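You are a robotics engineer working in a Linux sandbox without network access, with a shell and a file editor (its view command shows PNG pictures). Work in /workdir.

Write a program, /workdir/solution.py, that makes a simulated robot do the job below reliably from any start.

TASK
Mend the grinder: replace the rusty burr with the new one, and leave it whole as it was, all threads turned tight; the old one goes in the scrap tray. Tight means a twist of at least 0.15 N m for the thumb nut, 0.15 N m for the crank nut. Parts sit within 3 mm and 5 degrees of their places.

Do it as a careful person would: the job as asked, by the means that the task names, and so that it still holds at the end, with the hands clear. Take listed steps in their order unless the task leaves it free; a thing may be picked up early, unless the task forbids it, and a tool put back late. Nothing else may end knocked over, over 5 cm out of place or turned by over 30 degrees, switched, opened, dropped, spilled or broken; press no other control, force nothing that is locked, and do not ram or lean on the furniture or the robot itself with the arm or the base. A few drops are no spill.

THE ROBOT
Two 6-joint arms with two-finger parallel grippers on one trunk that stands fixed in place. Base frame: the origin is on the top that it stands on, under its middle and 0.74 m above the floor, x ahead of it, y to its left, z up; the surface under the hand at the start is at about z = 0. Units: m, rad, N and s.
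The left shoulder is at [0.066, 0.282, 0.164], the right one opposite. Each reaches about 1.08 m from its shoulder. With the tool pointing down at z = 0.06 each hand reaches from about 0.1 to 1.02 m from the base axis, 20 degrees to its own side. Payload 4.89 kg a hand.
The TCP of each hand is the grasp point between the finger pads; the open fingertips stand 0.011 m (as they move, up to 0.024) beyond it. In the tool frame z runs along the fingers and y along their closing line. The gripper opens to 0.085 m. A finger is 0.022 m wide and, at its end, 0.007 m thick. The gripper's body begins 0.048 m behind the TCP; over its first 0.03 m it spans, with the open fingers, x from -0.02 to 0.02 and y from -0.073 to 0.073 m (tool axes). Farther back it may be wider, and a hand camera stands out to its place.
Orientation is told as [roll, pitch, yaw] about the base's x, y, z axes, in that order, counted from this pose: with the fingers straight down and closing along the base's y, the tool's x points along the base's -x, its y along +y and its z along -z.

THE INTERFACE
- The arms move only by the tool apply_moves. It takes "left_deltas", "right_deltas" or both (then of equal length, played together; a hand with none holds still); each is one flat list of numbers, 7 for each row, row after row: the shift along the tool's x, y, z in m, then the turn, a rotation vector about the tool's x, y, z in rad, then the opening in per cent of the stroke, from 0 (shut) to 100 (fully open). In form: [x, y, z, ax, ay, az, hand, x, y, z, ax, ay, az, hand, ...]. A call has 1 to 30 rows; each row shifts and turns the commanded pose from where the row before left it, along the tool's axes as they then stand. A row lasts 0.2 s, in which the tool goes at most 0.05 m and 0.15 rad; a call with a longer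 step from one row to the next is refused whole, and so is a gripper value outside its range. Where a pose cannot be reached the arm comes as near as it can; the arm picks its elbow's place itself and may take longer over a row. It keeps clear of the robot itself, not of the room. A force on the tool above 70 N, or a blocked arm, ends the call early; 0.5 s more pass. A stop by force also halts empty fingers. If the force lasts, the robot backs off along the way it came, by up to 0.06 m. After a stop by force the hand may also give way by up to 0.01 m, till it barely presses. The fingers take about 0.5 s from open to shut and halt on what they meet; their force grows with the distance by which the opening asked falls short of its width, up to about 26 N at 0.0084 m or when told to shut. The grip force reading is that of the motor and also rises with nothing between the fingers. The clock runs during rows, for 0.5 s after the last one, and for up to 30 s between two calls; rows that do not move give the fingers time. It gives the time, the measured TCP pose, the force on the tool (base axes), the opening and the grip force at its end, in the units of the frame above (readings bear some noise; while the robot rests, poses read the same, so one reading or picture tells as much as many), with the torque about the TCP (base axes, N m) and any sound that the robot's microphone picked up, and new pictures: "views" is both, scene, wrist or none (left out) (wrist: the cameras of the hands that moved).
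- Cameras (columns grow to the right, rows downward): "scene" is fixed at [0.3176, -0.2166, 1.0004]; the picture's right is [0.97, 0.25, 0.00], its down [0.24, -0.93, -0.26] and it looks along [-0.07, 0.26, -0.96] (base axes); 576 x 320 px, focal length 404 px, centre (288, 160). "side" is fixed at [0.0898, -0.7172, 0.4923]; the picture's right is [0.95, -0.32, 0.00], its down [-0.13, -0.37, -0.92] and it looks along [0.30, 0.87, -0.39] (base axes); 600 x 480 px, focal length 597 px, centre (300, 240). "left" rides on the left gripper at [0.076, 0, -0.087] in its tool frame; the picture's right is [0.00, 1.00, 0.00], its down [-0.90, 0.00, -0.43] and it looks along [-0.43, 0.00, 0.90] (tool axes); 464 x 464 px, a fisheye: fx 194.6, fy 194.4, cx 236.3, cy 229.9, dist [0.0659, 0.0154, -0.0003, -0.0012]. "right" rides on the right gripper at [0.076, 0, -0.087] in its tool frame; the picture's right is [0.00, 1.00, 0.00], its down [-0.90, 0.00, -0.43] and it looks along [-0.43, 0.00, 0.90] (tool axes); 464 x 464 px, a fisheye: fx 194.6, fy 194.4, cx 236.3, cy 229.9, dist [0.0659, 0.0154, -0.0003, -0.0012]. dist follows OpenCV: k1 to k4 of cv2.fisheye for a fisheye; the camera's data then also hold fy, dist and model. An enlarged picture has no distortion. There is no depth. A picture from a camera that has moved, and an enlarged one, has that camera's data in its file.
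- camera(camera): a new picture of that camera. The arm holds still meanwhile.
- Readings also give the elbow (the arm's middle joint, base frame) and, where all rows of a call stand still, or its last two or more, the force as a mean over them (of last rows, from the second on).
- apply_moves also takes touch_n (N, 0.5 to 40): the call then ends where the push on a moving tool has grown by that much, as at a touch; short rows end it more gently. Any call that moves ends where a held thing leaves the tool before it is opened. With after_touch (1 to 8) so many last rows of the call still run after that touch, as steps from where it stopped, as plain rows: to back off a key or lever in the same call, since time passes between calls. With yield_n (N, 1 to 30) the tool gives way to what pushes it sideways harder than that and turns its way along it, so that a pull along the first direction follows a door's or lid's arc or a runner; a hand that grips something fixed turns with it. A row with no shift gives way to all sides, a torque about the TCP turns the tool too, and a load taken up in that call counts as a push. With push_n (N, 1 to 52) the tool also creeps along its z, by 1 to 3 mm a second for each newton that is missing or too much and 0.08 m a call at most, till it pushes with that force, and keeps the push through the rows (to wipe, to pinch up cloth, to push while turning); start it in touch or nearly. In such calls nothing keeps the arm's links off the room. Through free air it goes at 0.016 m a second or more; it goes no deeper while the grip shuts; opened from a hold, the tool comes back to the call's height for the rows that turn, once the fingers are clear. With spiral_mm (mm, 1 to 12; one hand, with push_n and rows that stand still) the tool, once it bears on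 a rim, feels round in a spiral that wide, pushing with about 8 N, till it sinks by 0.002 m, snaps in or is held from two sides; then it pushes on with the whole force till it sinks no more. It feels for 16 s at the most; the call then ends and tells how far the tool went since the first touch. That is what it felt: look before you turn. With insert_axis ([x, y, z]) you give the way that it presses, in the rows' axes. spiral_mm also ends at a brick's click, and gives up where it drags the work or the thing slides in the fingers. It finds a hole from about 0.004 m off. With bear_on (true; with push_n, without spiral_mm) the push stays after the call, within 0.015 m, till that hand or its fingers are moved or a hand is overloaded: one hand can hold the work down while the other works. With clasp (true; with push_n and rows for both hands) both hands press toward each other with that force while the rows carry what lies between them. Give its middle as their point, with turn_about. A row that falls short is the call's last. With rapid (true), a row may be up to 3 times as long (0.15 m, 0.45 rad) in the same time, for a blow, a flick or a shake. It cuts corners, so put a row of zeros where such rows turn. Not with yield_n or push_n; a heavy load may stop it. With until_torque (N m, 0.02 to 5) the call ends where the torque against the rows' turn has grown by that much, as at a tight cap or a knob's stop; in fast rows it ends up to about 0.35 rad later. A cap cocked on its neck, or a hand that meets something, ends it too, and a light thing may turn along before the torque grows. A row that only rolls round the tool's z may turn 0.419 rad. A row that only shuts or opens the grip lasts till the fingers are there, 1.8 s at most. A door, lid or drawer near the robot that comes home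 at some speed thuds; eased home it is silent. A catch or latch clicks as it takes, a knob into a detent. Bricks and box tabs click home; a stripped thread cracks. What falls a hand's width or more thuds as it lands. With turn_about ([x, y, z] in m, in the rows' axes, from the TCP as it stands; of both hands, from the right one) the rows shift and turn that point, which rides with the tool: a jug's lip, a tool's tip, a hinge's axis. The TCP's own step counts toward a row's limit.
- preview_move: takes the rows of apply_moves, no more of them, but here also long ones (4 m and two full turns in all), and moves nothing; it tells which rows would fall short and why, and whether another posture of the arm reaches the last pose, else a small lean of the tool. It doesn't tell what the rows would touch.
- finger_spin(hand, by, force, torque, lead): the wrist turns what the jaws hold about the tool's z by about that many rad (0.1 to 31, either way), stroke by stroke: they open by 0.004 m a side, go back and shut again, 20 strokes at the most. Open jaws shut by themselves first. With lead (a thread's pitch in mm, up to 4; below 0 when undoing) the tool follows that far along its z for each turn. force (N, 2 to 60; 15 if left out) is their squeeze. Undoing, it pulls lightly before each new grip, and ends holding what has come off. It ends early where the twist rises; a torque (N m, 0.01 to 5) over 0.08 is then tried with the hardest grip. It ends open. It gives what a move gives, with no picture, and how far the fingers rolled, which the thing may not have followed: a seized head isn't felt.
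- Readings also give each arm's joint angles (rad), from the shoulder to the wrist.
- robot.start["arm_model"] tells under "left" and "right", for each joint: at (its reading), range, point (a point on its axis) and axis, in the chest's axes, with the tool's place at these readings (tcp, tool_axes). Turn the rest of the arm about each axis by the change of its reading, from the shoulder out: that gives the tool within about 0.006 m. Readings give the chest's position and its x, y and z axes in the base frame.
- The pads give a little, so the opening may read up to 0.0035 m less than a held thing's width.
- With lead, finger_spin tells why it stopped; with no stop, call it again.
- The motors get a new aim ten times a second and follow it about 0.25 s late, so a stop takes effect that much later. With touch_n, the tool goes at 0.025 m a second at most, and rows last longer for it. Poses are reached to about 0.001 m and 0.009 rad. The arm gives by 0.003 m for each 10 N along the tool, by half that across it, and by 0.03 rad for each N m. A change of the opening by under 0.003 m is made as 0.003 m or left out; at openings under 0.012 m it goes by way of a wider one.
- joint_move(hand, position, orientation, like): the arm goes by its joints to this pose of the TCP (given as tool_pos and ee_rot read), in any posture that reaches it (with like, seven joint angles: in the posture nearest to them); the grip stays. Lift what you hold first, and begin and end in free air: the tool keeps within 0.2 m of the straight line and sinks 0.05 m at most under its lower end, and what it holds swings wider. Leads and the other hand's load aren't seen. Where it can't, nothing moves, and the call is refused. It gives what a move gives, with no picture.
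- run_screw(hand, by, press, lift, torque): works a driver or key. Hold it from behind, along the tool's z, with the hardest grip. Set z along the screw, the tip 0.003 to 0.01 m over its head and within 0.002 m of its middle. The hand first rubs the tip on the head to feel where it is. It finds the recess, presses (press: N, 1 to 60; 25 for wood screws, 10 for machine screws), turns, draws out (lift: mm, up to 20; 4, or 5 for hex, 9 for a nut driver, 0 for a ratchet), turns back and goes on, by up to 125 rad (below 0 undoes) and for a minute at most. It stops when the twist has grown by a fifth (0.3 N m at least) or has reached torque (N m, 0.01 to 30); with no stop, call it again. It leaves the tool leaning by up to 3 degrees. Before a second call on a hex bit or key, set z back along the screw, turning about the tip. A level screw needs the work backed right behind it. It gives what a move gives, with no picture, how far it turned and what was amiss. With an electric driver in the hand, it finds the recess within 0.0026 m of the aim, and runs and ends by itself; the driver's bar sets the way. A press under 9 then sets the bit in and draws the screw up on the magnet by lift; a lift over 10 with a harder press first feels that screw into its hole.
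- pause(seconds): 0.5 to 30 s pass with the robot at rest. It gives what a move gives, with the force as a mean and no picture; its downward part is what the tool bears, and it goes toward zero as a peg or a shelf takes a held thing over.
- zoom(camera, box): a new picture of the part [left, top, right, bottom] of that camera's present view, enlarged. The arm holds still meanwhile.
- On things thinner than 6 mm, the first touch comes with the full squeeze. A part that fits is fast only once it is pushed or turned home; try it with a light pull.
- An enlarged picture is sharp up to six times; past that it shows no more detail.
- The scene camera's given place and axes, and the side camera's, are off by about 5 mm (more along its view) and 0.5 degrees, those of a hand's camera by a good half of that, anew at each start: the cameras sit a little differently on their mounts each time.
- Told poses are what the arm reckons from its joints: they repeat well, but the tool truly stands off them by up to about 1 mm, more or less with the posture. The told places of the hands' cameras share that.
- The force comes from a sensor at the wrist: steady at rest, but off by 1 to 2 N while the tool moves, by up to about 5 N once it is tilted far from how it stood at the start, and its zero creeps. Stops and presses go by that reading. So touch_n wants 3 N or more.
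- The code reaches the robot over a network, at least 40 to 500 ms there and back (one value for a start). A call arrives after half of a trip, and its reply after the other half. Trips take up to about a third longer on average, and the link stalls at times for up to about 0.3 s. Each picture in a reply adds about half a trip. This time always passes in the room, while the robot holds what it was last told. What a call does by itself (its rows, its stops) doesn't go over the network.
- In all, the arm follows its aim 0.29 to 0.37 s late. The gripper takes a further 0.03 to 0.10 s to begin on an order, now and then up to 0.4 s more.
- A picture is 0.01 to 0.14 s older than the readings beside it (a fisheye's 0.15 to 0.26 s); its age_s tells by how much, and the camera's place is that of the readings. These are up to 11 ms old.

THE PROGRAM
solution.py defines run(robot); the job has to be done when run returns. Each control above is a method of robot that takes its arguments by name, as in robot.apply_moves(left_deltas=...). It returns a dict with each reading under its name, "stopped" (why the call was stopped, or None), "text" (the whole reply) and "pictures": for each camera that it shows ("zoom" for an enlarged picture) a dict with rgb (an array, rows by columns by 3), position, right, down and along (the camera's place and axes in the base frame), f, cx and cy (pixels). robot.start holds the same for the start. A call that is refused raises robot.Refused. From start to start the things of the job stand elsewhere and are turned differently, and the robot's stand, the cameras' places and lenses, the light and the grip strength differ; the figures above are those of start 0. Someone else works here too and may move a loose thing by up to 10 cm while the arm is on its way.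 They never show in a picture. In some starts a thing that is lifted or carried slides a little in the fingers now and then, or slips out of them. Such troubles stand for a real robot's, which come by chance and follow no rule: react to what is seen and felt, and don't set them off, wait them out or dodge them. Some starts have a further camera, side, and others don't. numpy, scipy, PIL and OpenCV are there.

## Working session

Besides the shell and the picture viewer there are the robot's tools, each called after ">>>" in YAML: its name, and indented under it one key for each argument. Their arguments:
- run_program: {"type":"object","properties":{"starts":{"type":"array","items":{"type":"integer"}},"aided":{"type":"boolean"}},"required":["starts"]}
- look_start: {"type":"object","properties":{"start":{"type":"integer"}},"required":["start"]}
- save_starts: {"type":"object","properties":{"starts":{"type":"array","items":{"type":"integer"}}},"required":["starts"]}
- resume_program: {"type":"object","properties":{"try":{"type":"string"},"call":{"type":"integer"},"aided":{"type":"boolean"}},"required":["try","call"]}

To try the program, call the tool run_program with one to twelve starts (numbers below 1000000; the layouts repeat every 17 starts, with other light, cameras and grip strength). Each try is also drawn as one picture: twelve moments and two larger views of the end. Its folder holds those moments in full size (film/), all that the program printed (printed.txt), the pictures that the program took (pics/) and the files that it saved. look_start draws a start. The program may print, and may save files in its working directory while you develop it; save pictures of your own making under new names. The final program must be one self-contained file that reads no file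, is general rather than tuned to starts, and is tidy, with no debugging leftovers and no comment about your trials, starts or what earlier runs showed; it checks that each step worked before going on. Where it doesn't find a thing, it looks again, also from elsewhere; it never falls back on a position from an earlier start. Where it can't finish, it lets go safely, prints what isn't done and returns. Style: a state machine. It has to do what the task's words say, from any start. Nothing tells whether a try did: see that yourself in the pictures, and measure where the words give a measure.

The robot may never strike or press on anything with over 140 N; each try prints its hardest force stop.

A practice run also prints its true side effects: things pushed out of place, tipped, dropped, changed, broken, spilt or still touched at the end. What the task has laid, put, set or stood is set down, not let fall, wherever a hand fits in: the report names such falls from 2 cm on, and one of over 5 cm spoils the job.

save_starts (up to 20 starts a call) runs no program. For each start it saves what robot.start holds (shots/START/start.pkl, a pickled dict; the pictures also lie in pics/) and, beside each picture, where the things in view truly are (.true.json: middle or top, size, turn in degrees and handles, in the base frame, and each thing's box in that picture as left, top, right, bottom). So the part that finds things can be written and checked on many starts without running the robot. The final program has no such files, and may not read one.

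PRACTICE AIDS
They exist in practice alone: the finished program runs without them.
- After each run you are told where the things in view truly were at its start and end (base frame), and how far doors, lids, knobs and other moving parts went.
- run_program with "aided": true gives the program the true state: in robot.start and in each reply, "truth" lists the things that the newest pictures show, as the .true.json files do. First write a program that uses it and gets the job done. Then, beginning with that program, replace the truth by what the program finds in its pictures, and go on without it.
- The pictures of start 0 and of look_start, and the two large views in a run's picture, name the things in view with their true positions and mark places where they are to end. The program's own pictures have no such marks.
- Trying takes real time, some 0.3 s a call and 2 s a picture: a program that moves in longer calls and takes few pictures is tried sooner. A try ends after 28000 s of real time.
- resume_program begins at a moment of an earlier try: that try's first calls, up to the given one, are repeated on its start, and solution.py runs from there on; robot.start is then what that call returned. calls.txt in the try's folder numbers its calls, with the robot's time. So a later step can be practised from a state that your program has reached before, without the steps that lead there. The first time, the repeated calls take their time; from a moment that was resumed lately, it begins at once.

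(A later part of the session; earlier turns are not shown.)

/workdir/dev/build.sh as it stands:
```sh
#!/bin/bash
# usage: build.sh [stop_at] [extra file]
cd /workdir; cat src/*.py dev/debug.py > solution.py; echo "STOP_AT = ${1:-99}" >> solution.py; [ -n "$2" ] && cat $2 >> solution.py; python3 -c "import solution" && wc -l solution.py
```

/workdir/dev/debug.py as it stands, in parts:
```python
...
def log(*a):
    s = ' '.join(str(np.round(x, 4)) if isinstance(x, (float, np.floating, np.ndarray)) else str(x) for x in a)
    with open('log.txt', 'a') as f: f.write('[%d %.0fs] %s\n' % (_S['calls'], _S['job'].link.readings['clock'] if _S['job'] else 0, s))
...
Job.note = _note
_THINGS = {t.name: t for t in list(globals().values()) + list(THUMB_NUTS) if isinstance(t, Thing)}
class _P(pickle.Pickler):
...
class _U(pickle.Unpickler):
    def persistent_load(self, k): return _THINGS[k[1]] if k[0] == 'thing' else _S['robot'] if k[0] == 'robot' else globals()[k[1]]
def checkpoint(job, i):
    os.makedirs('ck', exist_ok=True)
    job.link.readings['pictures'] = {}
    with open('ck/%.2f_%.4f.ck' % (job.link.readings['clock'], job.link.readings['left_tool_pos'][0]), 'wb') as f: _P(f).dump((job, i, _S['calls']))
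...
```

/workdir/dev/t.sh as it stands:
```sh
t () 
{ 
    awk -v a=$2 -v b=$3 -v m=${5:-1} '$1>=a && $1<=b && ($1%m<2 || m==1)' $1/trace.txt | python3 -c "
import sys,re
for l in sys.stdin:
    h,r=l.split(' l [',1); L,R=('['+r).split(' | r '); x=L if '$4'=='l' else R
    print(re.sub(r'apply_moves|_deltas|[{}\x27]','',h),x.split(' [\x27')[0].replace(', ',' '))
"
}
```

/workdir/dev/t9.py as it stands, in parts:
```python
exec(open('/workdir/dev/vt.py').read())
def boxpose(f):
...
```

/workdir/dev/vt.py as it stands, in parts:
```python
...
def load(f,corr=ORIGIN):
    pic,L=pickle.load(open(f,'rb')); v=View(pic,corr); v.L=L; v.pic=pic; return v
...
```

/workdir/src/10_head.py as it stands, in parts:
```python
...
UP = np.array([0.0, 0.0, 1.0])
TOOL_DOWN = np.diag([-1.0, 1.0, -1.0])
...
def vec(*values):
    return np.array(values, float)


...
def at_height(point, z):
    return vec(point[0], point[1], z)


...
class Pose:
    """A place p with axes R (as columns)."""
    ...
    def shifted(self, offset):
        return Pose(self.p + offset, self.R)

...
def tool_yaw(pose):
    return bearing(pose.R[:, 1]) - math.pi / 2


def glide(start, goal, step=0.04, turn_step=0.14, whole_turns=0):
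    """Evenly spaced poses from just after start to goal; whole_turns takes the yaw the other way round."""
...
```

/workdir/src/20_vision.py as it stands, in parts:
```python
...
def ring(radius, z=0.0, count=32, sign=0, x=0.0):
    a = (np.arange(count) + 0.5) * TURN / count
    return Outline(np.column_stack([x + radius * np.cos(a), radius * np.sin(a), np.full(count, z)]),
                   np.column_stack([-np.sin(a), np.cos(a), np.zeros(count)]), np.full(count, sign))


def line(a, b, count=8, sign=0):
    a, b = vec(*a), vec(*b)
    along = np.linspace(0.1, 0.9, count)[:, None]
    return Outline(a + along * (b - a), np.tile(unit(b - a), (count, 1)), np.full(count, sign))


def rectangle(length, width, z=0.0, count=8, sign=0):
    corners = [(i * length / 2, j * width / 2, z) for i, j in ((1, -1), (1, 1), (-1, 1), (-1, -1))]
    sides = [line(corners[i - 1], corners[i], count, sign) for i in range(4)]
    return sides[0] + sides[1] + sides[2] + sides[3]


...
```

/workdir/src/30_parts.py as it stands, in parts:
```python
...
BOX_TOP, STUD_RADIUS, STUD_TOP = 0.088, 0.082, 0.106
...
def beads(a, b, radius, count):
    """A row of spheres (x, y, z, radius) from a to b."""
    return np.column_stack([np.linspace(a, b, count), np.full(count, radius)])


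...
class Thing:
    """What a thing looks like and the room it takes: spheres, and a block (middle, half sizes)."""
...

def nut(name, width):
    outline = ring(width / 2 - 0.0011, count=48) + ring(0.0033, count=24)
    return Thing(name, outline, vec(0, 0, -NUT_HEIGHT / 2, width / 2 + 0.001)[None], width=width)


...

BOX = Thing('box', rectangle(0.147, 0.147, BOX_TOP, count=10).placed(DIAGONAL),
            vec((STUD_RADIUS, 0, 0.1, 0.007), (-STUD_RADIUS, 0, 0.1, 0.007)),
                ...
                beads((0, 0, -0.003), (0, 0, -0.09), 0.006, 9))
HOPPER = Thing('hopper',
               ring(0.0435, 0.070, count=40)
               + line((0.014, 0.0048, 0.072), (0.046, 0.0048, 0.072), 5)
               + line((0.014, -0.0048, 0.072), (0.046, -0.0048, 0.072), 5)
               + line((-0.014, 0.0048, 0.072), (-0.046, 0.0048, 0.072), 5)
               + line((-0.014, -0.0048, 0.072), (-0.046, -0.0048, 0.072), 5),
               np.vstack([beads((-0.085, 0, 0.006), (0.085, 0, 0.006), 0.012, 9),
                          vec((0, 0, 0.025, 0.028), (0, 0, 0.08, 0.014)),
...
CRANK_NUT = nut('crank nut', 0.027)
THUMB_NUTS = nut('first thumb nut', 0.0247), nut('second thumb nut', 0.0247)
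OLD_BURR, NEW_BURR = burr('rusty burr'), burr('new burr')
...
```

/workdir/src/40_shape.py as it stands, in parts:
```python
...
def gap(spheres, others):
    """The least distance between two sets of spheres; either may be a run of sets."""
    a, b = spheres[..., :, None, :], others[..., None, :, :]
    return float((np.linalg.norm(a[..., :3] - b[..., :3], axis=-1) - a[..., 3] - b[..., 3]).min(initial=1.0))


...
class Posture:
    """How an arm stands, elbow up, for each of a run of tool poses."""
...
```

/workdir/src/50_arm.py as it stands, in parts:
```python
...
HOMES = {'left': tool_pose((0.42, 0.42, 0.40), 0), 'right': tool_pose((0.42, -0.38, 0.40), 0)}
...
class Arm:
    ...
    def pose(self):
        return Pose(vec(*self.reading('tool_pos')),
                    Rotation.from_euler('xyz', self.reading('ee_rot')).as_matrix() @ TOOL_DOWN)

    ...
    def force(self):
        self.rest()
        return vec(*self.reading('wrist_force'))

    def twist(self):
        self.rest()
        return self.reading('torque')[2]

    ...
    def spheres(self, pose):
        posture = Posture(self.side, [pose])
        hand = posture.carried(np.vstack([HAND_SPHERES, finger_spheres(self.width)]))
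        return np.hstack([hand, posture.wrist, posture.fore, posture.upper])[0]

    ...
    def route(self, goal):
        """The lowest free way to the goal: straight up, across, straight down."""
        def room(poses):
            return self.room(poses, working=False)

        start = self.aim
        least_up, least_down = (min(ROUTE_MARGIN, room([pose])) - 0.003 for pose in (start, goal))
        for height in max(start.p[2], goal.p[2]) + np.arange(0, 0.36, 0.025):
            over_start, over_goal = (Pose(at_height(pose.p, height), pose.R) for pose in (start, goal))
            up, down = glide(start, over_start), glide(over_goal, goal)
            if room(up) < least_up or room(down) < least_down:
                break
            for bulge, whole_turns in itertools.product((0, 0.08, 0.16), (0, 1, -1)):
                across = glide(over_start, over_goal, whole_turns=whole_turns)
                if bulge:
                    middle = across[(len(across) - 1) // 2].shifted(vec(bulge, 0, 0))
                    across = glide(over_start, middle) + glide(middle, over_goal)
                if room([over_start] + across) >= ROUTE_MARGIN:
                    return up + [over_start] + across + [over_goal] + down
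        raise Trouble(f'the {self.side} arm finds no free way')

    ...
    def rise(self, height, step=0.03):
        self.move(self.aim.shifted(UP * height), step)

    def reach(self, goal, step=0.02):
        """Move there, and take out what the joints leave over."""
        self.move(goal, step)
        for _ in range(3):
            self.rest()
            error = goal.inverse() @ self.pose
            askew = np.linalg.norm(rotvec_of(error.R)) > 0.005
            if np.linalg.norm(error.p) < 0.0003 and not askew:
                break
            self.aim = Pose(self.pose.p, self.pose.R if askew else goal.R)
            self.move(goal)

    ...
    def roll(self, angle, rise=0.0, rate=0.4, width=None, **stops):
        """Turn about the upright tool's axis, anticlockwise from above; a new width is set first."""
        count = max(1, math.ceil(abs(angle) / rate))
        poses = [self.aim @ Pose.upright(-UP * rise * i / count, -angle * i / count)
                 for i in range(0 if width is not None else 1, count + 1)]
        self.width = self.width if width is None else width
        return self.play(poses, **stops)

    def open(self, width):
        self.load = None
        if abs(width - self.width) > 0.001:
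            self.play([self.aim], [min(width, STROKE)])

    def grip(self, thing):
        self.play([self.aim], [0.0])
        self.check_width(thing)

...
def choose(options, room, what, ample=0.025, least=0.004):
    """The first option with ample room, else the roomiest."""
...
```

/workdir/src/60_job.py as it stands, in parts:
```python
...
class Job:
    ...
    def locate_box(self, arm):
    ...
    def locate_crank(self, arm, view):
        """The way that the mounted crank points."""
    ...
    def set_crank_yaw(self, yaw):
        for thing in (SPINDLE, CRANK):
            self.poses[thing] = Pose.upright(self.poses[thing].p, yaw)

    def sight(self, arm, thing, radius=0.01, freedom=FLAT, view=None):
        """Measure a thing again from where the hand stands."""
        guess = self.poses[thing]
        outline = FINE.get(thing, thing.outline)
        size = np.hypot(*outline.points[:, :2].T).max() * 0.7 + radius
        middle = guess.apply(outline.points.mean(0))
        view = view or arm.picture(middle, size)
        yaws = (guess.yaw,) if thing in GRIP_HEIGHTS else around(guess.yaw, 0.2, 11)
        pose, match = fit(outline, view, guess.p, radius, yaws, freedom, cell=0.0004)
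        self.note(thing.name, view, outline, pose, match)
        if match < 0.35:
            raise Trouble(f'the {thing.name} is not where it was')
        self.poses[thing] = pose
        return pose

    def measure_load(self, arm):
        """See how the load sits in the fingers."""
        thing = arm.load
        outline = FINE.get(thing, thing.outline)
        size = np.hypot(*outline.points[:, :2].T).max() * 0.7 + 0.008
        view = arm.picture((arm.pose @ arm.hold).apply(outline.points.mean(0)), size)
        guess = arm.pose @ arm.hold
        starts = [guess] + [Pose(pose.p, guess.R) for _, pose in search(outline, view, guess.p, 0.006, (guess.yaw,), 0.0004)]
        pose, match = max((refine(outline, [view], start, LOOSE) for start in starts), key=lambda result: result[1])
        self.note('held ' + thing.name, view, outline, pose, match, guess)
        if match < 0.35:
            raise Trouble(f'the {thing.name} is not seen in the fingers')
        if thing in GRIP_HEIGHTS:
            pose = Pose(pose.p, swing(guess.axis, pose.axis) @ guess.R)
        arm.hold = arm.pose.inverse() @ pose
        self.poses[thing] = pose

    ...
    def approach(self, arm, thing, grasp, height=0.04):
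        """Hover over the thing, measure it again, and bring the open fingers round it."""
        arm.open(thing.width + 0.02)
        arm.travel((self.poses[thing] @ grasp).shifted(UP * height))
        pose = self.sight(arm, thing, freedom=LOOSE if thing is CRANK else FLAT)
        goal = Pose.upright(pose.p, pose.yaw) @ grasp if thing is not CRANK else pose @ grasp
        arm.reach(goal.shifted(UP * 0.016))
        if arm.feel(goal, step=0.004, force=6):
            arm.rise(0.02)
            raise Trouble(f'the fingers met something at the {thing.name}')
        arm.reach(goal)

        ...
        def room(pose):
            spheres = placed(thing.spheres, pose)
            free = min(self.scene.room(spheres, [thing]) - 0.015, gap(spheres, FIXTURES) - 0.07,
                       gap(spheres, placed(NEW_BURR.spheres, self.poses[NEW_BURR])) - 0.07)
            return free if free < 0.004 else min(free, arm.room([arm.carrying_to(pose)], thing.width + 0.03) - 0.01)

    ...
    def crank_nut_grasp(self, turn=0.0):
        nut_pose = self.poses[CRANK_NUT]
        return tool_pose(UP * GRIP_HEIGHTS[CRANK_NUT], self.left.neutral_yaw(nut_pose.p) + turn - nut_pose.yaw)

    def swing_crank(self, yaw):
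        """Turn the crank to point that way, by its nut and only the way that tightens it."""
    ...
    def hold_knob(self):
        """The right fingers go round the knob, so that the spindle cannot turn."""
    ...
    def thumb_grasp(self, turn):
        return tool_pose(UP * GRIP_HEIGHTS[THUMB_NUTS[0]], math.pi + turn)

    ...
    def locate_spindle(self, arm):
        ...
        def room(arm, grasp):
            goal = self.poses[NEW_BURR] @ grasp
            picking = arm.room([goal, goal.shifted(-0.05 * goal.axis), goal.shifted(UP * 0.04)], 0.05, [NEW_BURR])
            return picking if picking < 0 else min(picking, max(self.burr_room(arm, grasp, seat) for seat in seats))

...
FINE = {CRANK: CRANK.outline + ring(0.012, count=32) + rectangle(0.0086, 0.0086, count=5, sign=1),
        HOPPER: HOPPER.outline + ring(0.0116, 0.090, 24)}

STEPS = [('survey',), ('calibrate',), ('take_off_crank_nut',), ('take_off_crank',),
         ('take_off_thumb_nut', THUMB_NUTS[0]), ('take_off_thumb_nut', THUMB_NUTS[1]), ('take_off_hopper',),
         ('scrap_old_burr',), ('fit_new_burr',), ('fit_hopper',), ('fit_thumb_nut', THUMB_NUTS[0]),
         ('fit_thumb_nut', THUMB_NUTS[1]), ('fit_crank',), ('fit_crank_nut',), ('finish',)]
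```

```bash
cd /workdir && source dev/t.sh; n=$(tail -1 runs/014_start9/trace.txt | cut -d' ' -f1); t runs/014_start9 $((n-14)) $n l; echo; n=$(tail -1 runs/014_start2/trace.txt | cut -d' ' -f1); t runs/014_start2 $((n-10)) $n l; tail -3 runs/014_start9/calls.txt | cut -c1-600
```

```text
156  left: 1 t=312.5 [0.1792 0.1063 0.2238] [0.031 -0.005 -0.745] F[-0.1 -0.5 0.4] T[0.07 -0.01 0.02] w0.0336 q0.077
157 pause seconds: 0.5 t=313.7 [0.1792 0.1063 0.2237] [0.031 -0.005 -0.745] F[-0.5 -0.6 0.3] T[0.08 -0.06 0.02] w0.0336 q0.077
158  left: 1 t=314.8 [0.1802 0.1057 0.2238] [0.031 -0.005 -0.745] F[-0.3 -0.2 0.5] T[0.04 -0.02 0.02] w0.0336 q0.075
159  left: 4, touch_n: 6 t=316.5 [0.1802 0.1055 0.2075] [0.031 -0.005 -0.745] F[-0.1 -0.2 0.3] T[0.03 0.0 0.02] w0.0336 q0.077
160  left: 1 t=317.6 [0.1802 0.1055 0.2077] [0.031 -0.005 -0.745] F[-0.1 -0.3 0.3] T[0.05 0.01 0.01] w0.0336 q0.077
161 pause seconds: 0.5 t=318.9 [0.1802 0.1055 0.2076] [0.031 -0.005 -0.745] F[-0.3 -0.3 0.2] T[0.05 -0.02 0.02] w0.0336 q0.077
162  left: 1 t=320.0 [0.18 0.1068 0.2076] [0.031 -0.005 -0.745] F[-0.3 -0.3 0.1] T[0.04 -0.02 0.01] w0.0336 q0.075
163 pause seconds: 0.5 t=321.2 [0.18 0.1068 0.2076] [0.031 -0.005 -0.745] F[-0.3 -0.1 0.0] T[0.02 -0.03 0.02] w0.0336 q0.075
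164  left: 1 t=322.3 [0.1791 0.1064 0.2077] [0.031 -0.005 -0.745] F[-0.2 -0.3 0.1] T[0.05 -0.01 0.01] w0.0336 q0.077
165 pause seconds: 0.5 t=323.6 [0.1791 0.1064 0.2077] [0.031 -0.005 -0.745] F[-0.3 -0.4 0.2] T[0.07 -0.03 0.01] w0.0336 q0.077
166  left: 1 t=324.7 [0.1791 0.1055 0.2077] [0.031 -0.005 -0.745] F[-0.3 -0.1 0.5] T[-0.01 -0.02 0.01] w0.0336 q0.079
167  left: 1 t=326.0 [0.1791 0.1057 0.2076] [0.031 -0.005 -0.745] F[0.0 0.5 0.3] T[0.08 0.01 -0.01] w0.0141 q0.079
168  left: 6, touch_n: 9 t=328.1 [0.1788 0.1059 0.2314] [0.031 -0.004 -0.745] F[-0.2 0.3 -0.9] T[-0.02 0.0 -0.01] w0.0141 q0.079
169  left: 2 t=329.4 [0.1791 0.1056 0.2526] [0.031 -0.005 -0.745] F[0.1 -0.1 -0.9] T[0.03 0.04 0.01] w0.0141 q0.079
170  left: 14 t=332.3 [0.345 0.1041 0.2236] [-0.004 0.005 -0.745] F[0.2 -0.4 0.2] T[0.06 0.04 0.03] w0.0 q-0.23

265  left: 5 t=461.4 [0.3996 0.137 0.1292] [-0.002 0.003 -1.084] F[-3.8 -2.0 2.0] T[0.09 -0.07 -0.02] w0.0248 q-0.696
266  left: 5 t=463.4 [0.4004 0.1375 0.1299] [-0.003 0.002 -2.319] F[0.4 -1.2 1.5] T[0.16 0.04 0.0] w0.0329 q-1.934
267  left: 5 t=465.4 [0.3994 0.1377 0.1301] [-0.002 0.005 -1.083] F[-2.4 2.6 1.4] T[0.11 0.02 -0.02] w0.0245 q-0.696
268  left: 5 t=467.8 [0.4004 0.137 0.129] [0.0 0.004 -2.323] F[0.6 -0.8 0.7] T[0.1 0.09 0.0] w0.0332 q-1.936
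269  left: 5 t=469.8 [0.4 0.1374 0.1291] [0.002 0.002 -1.081] F[0.1 -0.4 1.3] T[0.06 0.09 0.01] w0.0248 q-0.693
270  left: 5 t=471.7 [0.4002 0.1372 0.1298] [0.002 0.0 -2.318] F[0.0 -0.1 0.1] T[-0.01 0.0 0.0] w0.0329 q-1.932
271  left: 5 t=473.7 [0.4001 0.1372 0.1299] [0.004 0.0 -1.079] F[0.1 -1.4 1.5] T[0.2 0.04 0.0] w0.0248 q-0.691
272 pause seconds: 0.5 t=474.8 [0.4002 0.1372 0.1299] [0.004 0.0 -1.079] F[0.1 -1.7 1.3] T[0.21 0.02 0.0] w0.0248 q-0.691
273  left: 3 t=476.2 [0.4001 0.1374 0.1327] [0.004 0.002 -1.079] F[0.7 -0.7 0.6] T[0.09 0.11 -0.01] w0.0248 q-0.691
274 pause seconds: 0.5 t=477.3 [0.4001 0.1374 0.1327] [0.004 0.0 -1.079] F[0.5 -0.6 0.8] T[0.07 0.09 -0.01] w0.0248 q-0.691
275  left: 2, touch_n: 9 t=478.6 [0.3998 0.1373 0.1411] [0.004 0.0 -1.079] F[1.7 -0.5 0.9] T[0.07 0.24 0.0] w0.0 q-0.691
168 328.1 s apply_moves
169 329.4 s apply_moves
170 332.3 s apply_moves
```

```bash
cd /workdir && python3 - <<'EOF'
import re
p='src/30_parts.py'; s=open(p).read()
a=s.index("HOPPER = Thing('hopper',"); b=s.index("               np.vstack([beads((-0.085")
s=s[:a]+"""HOPPER = Thing('hopper',
               ring(0.0423, 0.070, count=40) + ring(0.0458, 0.070, count=24)
               + line((0.02, 0.0051, 0.074), (0.046, 0.0051, 0.074), 6)
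               + line((0.046, -0.0051, 0.074), (0.02, -0.0051, 0.074), 6)
               + line((-0.046, 0.0051, 0.074), (-0.02, 0.0051, 0.074), 6)
               + line((-0.02, -0.0051, 0.074), (-0.046, -0.0051, 0.074), 6),
"""+s[b:]
s=s.replace("""def nut(name, width):
    outline = ring(width / 2 - 0.0011, count=48)""","""def nut(name, width):
    outline = ring(width / 2 - 0.001, count=48)""").replace("nut('first thumb nut', 0.0247), nut('second thumb nut', 0.0247)","nut('first thumb nut', 0.0248), nut('second thumb nut', 0.0248)")
s=s.replace("rectangle(0.147, 0.147, BOX_TOP","rectangle(0.148, 0.148, BOX_TOP")
open(p,'w').write(s)
p='src/60_job.py'; s=open(p).read()
s=s.replace("HOPPER: HOPPER.outline + ring(0.0116, 0.090, 24)}","HOPPER: HOPPER.outline + ring(0.0118, 0.090, 32) + line((0.0463, -0.004, 0.074), (0.0463, 0.004, 0.074), 4)\n        + line((-0.0463, -0.004, 0.074), (-0.0463, 0.004, 0.074), 4)}")
s=s.replace("size = np.hypot(*outline.points[:, :2].T).max() * 0.7 + radius","size = np.hypot(*outline.points[:, :2].T).max() * (1.0 if thing is HOPPER else 0.7) + radius")
s=s.replace("size = np.hypot(*outline.points[:, :2].T).max() * 0.7 + 0.008","size = np.hypot(*outline.points[:, :2].T).max() * (1.0 if thing is HOPPER else 0.7) + 0.008")
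open(p,'w').write(s)
p='src/50_arm.py'; s=open(p).read()
s=s.replace("""            if np.linalg.norm(error.p) < 0.0003 and not askew:
                break
            self.aim = Pose(self.pose.p, self.pose.R if askew else goal.R)
""","""            if np.linalg.norm(error.p) < 0.0004 and not askew:
                break
            self.aim = Pose((self.pose.p + goal.p) / 2, self.pose.R if askew else goal.R)
""")
open(p,'w').write(s)
EOF
dev/build.sh; grep -n "=====" runs/014_start7/log.txt | tail -2
```

```text
1480 solution.py
71:[500 914s] ===== 8 fit_new_burr
80:[551 1000s] ===== 9 fit_hopper
```

>>> resume_program:
  try: "014_start7"
  call: 551
  aided: true

```text
start 7: the program ran to its end; ended at 1750 s after 472 calls; force stops 0; side effects: none; picture: runs/015_start7/film.png
truly, at the start (base frame, m): grinder box middle [0.302, 0.062, 0.053], turned -73.0 degrees; grounds box middle [0.279, 0.055, 0.035], turned -73.0 degrees; grinder spindle middle [0.302, 0.062, 0.137], turned -118.0 degrees; burr middle [0.36, 0.276, 0.025], turned -43.0 degrees; grinder hopper middle [0.302, 0.062, 0.133], turned -28.0 degrees; grinder crank middle [0.282, 0.024, 0.207], turned -118.0 degrees; thumb nut middle [0.23, 0.1, 0.101], turned -73.0 degrees; thumb nut middle [0.375, 0.024, 0.101], turned -73.0 degrees; crank nut middle [0.302, 0.062, 0.205], turned -118.0 degrees; rusty burr middle [0.302, 0.062, 0.107], turned -118.0 degrees; grinder scrap top [0.394, -0.224, 0.004], turned -70.0 degrees; grinder leaflet middle [0.664, -0.014, 0.133], turned -77.0 degrees; scrap tray middle [0.394, -0.224, 0.013], turned -70.0 degrees
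truly, at the end (base frame, m): grinder box middle [0.301, 0.062, 0.053], turned -73.0 degrees; grounds box middle [0.277, 0.055, 0.035], turned -73.0 degrees; grinder spindle middle [0.3, 0.062, 0.137], turned -52.0 degrees; burr middle [0.3, 0.062, 0.107], turned -52.0 degrees; grinder hopper middle [0.3, 0.063, 0.133], turned -28.0 degrees; grinder crank middle [0.475, 0.043, 0.02], turned -52.0 degrees; thumb nut middle [0.228, 0.1, 0.101], turned 38.0 degrees; thumb nut middle [0.373, 0.024, 0.101], turned 11.0 degrees; crank nut middle [0.225, 0.2, 0.007], turned -165.0 degrees; rusty burr middle [0.391, -0.223, 0.019], turned 0.0 degrees; grinder scrap top [0.394, -0.224, 0.004], turned -70.0 degrees; grinder leaflet middle [0.664, -0.014, 0.133], turned -77.0 degrees; spares board middle [0.32, 0.288, 0.013], turned -116.0 degrees; scrap tray middle [0.394, -0.224, 0.013], turned -70.0 degrees
truly, parts that move: brown mailer right outer wall turns from 90 (shut) to 0 (open) degrees: 0 at the start, 0 to 0 on the way, 0 at the end; brown mailer right inner wall turns from 90 (shut) to 0 (open) degrees: 0 at the start, 0 to 0 on the way, 0 at the end; brown mailer left inner wall turns from 90 (shut) to 0 (open) degrees: 0 at the start, 0 to 0 on the way, 0 at the end
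restored (0.009999999999998899, '/workdir/runs/014_start7/ck/1000.30_0.3489.ck')
FAIL fit_crank Trouble('the fingers met something at the crank') calls 1023
```

```bash
cd /workdir && cat runs/015_start7/log.txt | grep -v "^  \|STOP/SOUND stopped in row" | cut -c1-170 | awk '!/stroke/ || ++n%3==0 || /stopped/'
```

```text
[551 1000s] ===== 9 fit_hopper
[554 1005s] box m=0.74 [301.8  62.6   0.1] yaw 151.8 tilt 0.0  | T [0.302, 0.062, 0.053] -73.0 0
[557 1009s] spindle m=0.89 [301.4  62.  208.8] yaw -52.1 tilt 0.0  | T [0.301, 0.062, 0.137] -52.0 0
[561 1016s] hopper m=0.80 [ 249.2 -124.6    0.1] yaw -179.2 tilt 0.0  | T [0.25, -0.125, 0.045] 1.0 0
[576 1037s] held hopper m=0.70 [301.   60.9 233. ] yaw 152.1 tilt 0.1 d=[-0.1 -0.6 -0.1] | T [0.302, 0.061, 0.278] -28.0 0
[586 1061s] insert hopper [0. 0. 0.] -0.0 [-0.2 -0.5 -3. ] [0.08, -0.04, 0.02]
[588 1064s] ===== 10 fit_thumb_nut first thumb nut
[592 1070s] first thumb nut m=0.94 [150.4 174.7  14.1] yaw 116.7 tilt 0.0  | T [0.151, 0.175, 0.007] 18.0 0
[612 1096s] box m=0.79 [301.3  61.2   0. ] yaw 151.7 tilt 0.1  | T [0.302, 0.062, 0.053] -73.0 0
[615 1101s] stud m=0.62 [229.2 100.3 106.1] yaw -0.0 tilt 0.0 d=[ 0.1  0.2 -1.9] 
[618 1107s] held first thumb nut m=0.94 [227.8 101.  146.2] yaw 151.5 tilt 0.8 d=[-0.7  0.1  0.7] | T [0.229, 0.101, 0.139] 52.0 0
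[627 1119s] insert first thumb nut [0. 0. 0.] 0.0007 [ 0.6 -0.9  0.8] [0.11, 0.06, 0.03]
[643 1142s] stroke first thumb nut 0.59 -0.02 [ 0.  -1.4 -0.3] 0.005 None
[658 1165s] stroke first thumb nut 1.18 -0.05 [ 0.  -0.5  0.1] 0.0052 None
[673 1188s] stroke first thumb nut 1.78 -0.03 [ 1.  -4.8  0. ] 0.0045 None
[688 1212s] stroke first thumb nut 2.37 0.02 [-3.  -1.6  0.1] 0.0039 None
[703 1235s] stroke first thumb nut 2.96 0.01 [-2.9 -4.5 -0.6] 0.0031 None
[718 1259s] stroke first thumb nut 3.55 0.05 [ 0.2 -5.   0. ] 0.0026 None
[733 1283s] stroke first thumb nut 4.14 -0.05 [-0.4 -1.6 -0.4] 0.0029 None
[748 1306s] stroke first thumb nut 4.74 0.03 [-2.4 -4.7 -0.8] 0.002 None
[763 1329s] stroke first thumb nut 5.33 0.02 [-3.1 -4.4 -0.4] 0.0009 None
[778 1355s] stroke first thumb nut 5.8 0.04 [-2.3 -4.9 -0.7] 0.0005 None
[788 1376s] stroke first thumb nut 6.04 -0.06 [0.4 1.  1.2] -0.0003 stopped in row 5 (left hand): the torque grew by the amount asked; the commanded pose is now the measu
[790 1380s] ===== 11 fit_thumb_nut second thumb nut
[795 1392s] second thumb nut m=0.88 [448.5 -49.2  14.2] yaw -62.9 tilt 0.0  | T [0.449, -0.048, 0.007] -131.0 0
[815 1418s] box m=0.82 [300.5  60.6   0.3] yaw 151.9 tilt 0.1  | T [0.301, 0.062, 0.053] -73.0 0
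[818 1423s] stud m=0.92 [373.2  22.4 106. ] yaw -0.0 tilt 0.0 d=[ 0.3  0.2 -2.3] 
[822 1433s] held second thumb nut m=0.97 [373.3  21.4 146.4] yaw 92.0 tilt 0.1 d=[ 0.1 -0.3  0.9] | T [0.372, 0.023, 0.138] 24.0 0
[831 1445s] insert second thumb nut [0. 0. 0.] 0.0056 [-0.4  0.9  0.1] [-0.13, -0.04, -0.01]
[841 1457s] insert second thumb nut [0.001 0.    0.   ] 0.0011 [-0.1 -2.4  0.8] [-0.17, -0.08, 0.0]
[847 1465s] stroke second thumb nut 0.2 0.03 [2.7 1.6 0.5] 0.0065 None
[862 1488s] stroke second thumb nut 0.79 0.01 [2.9 2.  0.4] 0.0053 None
[877 1511s] stroke second thumb nut 1.38 -0.03 [0.3 4.5 0.3] 0.0052 None
[892 1535s] stroke second thumb nut 1.97 0.0 [0.1 4.8 0.2] 0.0039 None
[907 1558s] stroke second thumb nut 2.57 0.03 [0.7 5.  0.2] 0.0039 None
[922 1582s] stroke second thumb nut 3.16 0.02 [0.8 5.  0.5] 0.0034 None
[937 1605s] stroke second thumb nut 3.75 0.03 [3.1 1.4 0.3] 0.0026 None
[952 1629s] stroke second thumb nut 4.34 -0.02 [0.1 4.7 0.3] 0.0015 None
[967 1652s] stroke second thumb nut 4.93 0.02 [0.9 5.  0.2] 0.0013 None
[982 1675s] stroke second thumb nut 5.53 0.0 [1.  1.8 1.1] 0.0001 None
[997 1704s] stroke second thumb nut 5.99 0.07 [3.  4.  0.4] 0.0003 None
[1002 1712s] stroke second thumb nut 6.03 0.0 [-1.4  0.2  1.5] 0.0001 stopped in row 4 (right hand): the torque grew by the amount asked; the commanded pose is now the me
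[1004 1716s] ===== 12 fit_crank
[1008 1728s] box m=0.75 [300.6  63.2   0.2] yaw 152.3 tilt 0.0  | T [0.301, 0.062, 0.053] -73.0 0
[1011 1732s] spindle m=0.81 [300.3  62.1 209.1] yaw -51.8 tilt 0.0  | T [0.3, 0.062, 0.137] -52.0 0
[1014 1738s] crank m=0.81 [448.3  76.5  10.8] yaw -51.7 tilt 0.2  | T [0.475, 0.043, 0.02] -52.0 3
[1023 1750s] Traceback (most recent call last):
<run_path>.Trouble: the fingers met something at the crank
```

```bash
cd /workdir && head -3 runs/015_start7/calls.txt; tail -2 runs/015_start7/calls.txt; source dev/t.sh; t runs/015_start7 780 790 l; python3 - <<'EOF'
p='src/60_job.py'; s=open(p).read()
s=s.replace("""        arm.reach(goal.shifted(UP * 0.016))
""","""        goal = goal.shifted(UP * max(0.0, 0.0245 - goal.p[2]))
        arm.reach(goal.shifted(UP * 0.016))
""")
open(p,'w').write(s)
EOF
cat > dev/x1.py <<'EOF'
def probe(self, arm, nut_):
    for d in [-0.01]*6+[0.01]*26:
        arm.roll(d); log('probe', nut_.name, round(tool_yaw(arm.aim),3), round(tool_yaw(arm.pose),3), arm.twist(), arm.force())
def probe_nuts(self):
    nut_=THUMB_NUTS[0]; arm=self.left
    self.approach(arm, nut_, self.thumb_grasp(0), 0.09); log('zero', arm.twist()); arm.grip(nut_); probe(self, arm, nut_); arm.open(.035); arm.rise(.1)
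    self.swing_crank(-0.96); self.hold_knob()
    self.approach(arm, CRANK_NUT, self.crank_nut_grasp(0)); log('zero', arm.twist()); arm.grip(CRANK_NUT); probe(self, arm, CRANK_NUT)
Job.probe_nuts=probe_nuts
STEPS.append(('probe_nuts',))
EOF
dev/build.sh 99 dev/x1.py
```

```text
1 2.8 s apply_moves
2 4.8 s apply_moves
3 6.1 s pause
1022 1748.5 s apply_moves
1023 1749.5 s apply_moves
780  left: 1 t=1359.1 [0.2301 0.1005 0.1238] [0.0 -0.003 0.131] F[0.5 0.9 -0.4] T[0.11 0.08 0.01] w0.0247 q0.834
781 pause seconds: 0.5 t=1360.4 [0.2301 0.1005 0.1238] [0.0 -0.003 0.131] F[0.6 1.1 0.1] T[0.11 0.09 0.01] w0.0247 q0.834
782  left: 21, until_torque: 0.23 t=1366.3 [0.2292 0.0992 0.1235] [-0.003 -0.004 -1.105] F[-2.6 -4.9 -0.6] T[-0.05 0.06 0.14] w0.0239 q-0.401
783 pause seconds: 0.5 t=1367.5 [0.2292 0.0992 0.1234] [-0.004 -0.002 -1.108] F[-1.8 -4.1 0.2] T[-0.12 0.21 0.17] w0.0239 q-0.405
784  left: 5 t=1370.0 [0.23 0.1004 0.1233] [-0.003 -0.002 0.134] F[0.4 -0.6 -0.1] T[0.1 0.06 0.02] w0.0331 q0.838
785  left: 1 t=1371.2 [0.23 0.1006 0.1233] [-0.002 0.0 0.133] F[-0.6 1.4 1.3] T[0.04 0.05 0.1] w0.0247 q0.834
786 pause seconds: 0.5 t=1372.5 [0.23 0.1006 0.1233] [-0.002 0.0 0.133] F[-1.3 2.0 2.1] T[-0.04 0.02 0.09] w0.0247 q0.834
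787  left: 21, until_torque: 0.23 t=1375.0 [0.2302 0.1001 0.1232] [-0.002 -0.002 -0.127] F[0.9 0.3 0.4] T[-0.05 0.16 -0.14] w0.0239 q0.574
788 pause seconds: 0.5 t=1376.2 [0.2302 0.1002 0.1232] [-0.002 -0.002 -0.12] F[0.4 1.0 1.2] T[-0.08 0.15 0.03] w0.0239 q0.581
789  left: 1 t=1377.5 [0.2302 0.1002 0.1232] [-0.002 -0.002 -0.12] F[0.8 -0.7 -0.4] T[0.09 0.12 0.0] w0.0353 q0.581
790  left: 7 t=1379.7 [0.2297 0.1006 0.2231] [-0.004 -0.002 -0.12] F[0.7 -0.9 -0.4] T[0.13 0.08 -0.02] w0.0353 q0.581
1491 solution.py
```

>>> resume_program:
  try: "015_start7"
  call: 1004
  aided: true

```text
start 7: the program ran to its end; ended at 1718 s after 1 calls; force stops 1, the hardest at 70 N; side effects: none; picture: runs/016_start7/film.png
truly, at the start (base frame, m): grinder box middle [0.302, 0.062, 0.053], turned -73.0 degrees; grounds box middle [0.279, 0.055, 0.035], turned -73.0 degrees; grinder spindle middle [0.302, 0.062, 0.137], turned -118.0 degrees; burr middle [0.36, 0.276, 0.025], turned -43.0 degrees; grinder hopper middle [0.302, 0.062, 0.133], turned -28.0 degrees; grinder crank middle [0.282, 0.024, 0.207], turned -118.0 degrees; thumb nut middle [0.23, 0.1, 0.101], turned -73.0 degrees; thumb nut middle [0.375, 0.024, 0.101], turned -73.0 degrees; crank nut middle [0.302, 0.062, 0.205], turned -118.0 degrees; rusty burr middle [0.302, 0.062, 0.107], turned -118.0 degrees; grinder scrap top [0.394, -0.224, 0.004], turned -70.0 degrees; grinder leaflet middle [0.664, -0.014, 0.133], turned -77.0 degrees; scrap tray middle [0.394, -0.224, 0.013], turned -70.0 degrees
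truly, at the end (base frame, m): grinder box middle [0.3, 0.068, 0.053], turned -78.0 degrees; grounds box middle [0.274, 0.063, 0.035], turned -78.0 degrees; grinder spindle middle [0.3, 0.068, 0.137], turned -67.0 degrees; burr middle [0.3, 0.067, 0.107], turned -67.0 degrees; grinder hopper middle [0.301, 0.068, 0.133], turned -33.0 degrees; grinder crank middle [0.475, 0.043, 0.02], turned -52.0 degrees; thumb nut middle [0.231, 0.112, 0.107], turned -63.0 degrees; thumb nut middle [0.451, 0.01, 0.007], turned 178.0 degrees; crank nut middle [0.225, 0.2, 0.007], turned -165.0 degrees; rusty burr middle [0.391, -0.223, 0.019], turned 0.0 degrees; grinder scrap top [0.394, -0.224, 0.004], turned -70.0 degrees; scrap tray middle [0.394, -0.224, 0.013], turned -70.0 degrees
restored (11.86, '/workdir/runs/015_start7/ck/1715.80_0.4168.ck')
FAIL fit_crank Trouble('the right arm was stopped on its way: None') calls 1005
```

```bash
cd /workdir
tail -4 runs/014_start8/trace.txt | cut -c1-330; grep -v "^  " runs/014_start8/log.txt | tail -8 | cut -c1-160; cat > dev/t10.py <<'EOF'
exec(open('/workdir/dev/vt.py').read())
src=open('/workdir/dev/debug.py').read(); exec(src[src.index("_THINGS ="):src.index("def checkpoint")]); _S={'robot':None}
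fs=sorted(glob.glob('runs/014_start8/ck/*.ck'),key=lambda f: float(os.path.basename(f).split('_')[0]))
job,i,n=_U(open(fs[-1],'rb')).load()
import re
l=open('runs/014_start8/trace.txt').readlines()[-1]
m=re.findall(r'([lr]) (\[.*?\]) (\[.*?\]) F',l)
for arm,(h,p,r) in zip(job.arms,m): arm.aim=Pose(vec(*eval(p)),Rotation.from_euler('xyz',eval(r)).as_matrix()@TOOL_DOWN)
job.set_crank_yaw(math.radians(-55)); job.left.width=.027; job.right.width=.05
R=job.right
for dz in np.arange(0,.3,.025):
    p=R.aim.shifted(UP*dz); print(round(dz,3),round(R.room([p],working=False),4),round(Posture('right',[p]).slack,3), round(gap(R.spheres(p),job.left.spheres(job.left.aim)),4))
print(R.room([HOMES['right']],working=False), R.aim.p, tool_yaw(R.aim))
EOF
python3 dev/t10.py
```

```text
133 apply_moves {'left_deltas': 2, 'touch_n': 9} t=245.8 l [0.2127, 0.0574, 0.2389] [0.0, -0.005, 1.97] F[-0.6, 0.7, -1.0] T[-0.09, -0.1, -0.02] w0.027 q2.796 | r [0.2607, -0.0128, 0.2163] [-0.002, -1.129, 2.176] F[0.3, 2.0, 0.1] T[-0.16, -0.06, 0.15] w0.0274 q-2.262 []
134 apply_moves {'left_deltas': 2} t=246.9 l [0.2126, 0.0575, 0.2658] [0.0, -0.005, 1.97] F[0.1, 0.5, -1.0] T[-0.06, 0.01, -0.01] w0.027 q2.796 | r [0.2607, -0.0128, 0.2163] [-0.002, -1.129, 2.176] F[0.6, 2.0, 0.2] T[-0.16, -0.06, 0.19] w0.0274 q-2.262 []
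135 apply_moves {'right_deltas': 1} t=248.1 l [0.2126, 0.0574, 0.2658] [0.0, -0.005, 1.97] F[-0.4, 0.4, -0.7] T[-0.05, -0.04, -0.02] w0.027 q2.796 | r [0.2607, -0.0128, 0.2162] [-0.002, -1.129, 2.176] F[0.4, 1.8, 0.3] T[-0.17, -0.07, 0.15] w0.0505 q-2.262 []
136 apply_moves {'right_deltas': 4} t=249.7 l [0.2126, 0.0574, 0.2658] [0.0, -0.005, 1.97] F[-0.5, 0.6, -0.7] T[-0.1, -0.07, -0.02] w0.027 q2.796 | r [0.2916, -0.057, 0.2423] [-0.002, -1.128, 2.176] F[-0.2, 3.1, -0.3] T[-0.2, -0.06, 0.19] w0.0505 q-2.442 []
[65 112s] crank nut m=0.95 [211.6  57.6 211.4] yaw -0.2 tilt 0.0  | T [0.212, 0.058, 0.205] -67.0 0
[91 147s] box m=0.58 [211.3  59.4  -0. ] yaw 22.6 tilt 0.0  | T [0.211, 0.058, 0.053] -22.0 0
[91 147s] crank m=0.99 [211.2  59.3 197.2] yaw -55.4 tilt 0.0  | T [0.236, 0.023, 0.207] -55.0 0
[100 165s] crank nut m=0.87 [212.5  57.8 211.8] yaw -0.3 tilt 0.0  | T [0.212, 0.058, 0.205] -55.0 0
[132 245s] pull crank nut 7.1301 0.9
[136 250s] Traceback (most recent call last):
<run_path>.Trouble: the right arm finds no free way

0.0 0.0374 0.191 0.0902
0.025 0.0484 0.191 0.081
0.05 0.049 0.191 0.059
0.075 0.0291 0.191 0.0391
0.1 0.0141 0.191 0.0241
0.125 0.009 0.191 0.019
0.15 0.0166 0.191 0.0266
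0.175 0.0295 0.191 0.0395
0.2 0.048 0.191 0.058
0.225 0.0661 0.191 0.0761
0.25 0.0652 0.191 0.0752
0.275 0.0656 0.191 0.0756
0.12114450858522643 [ 0.2916 -0.057   0.2423] -4.108992421744947
```

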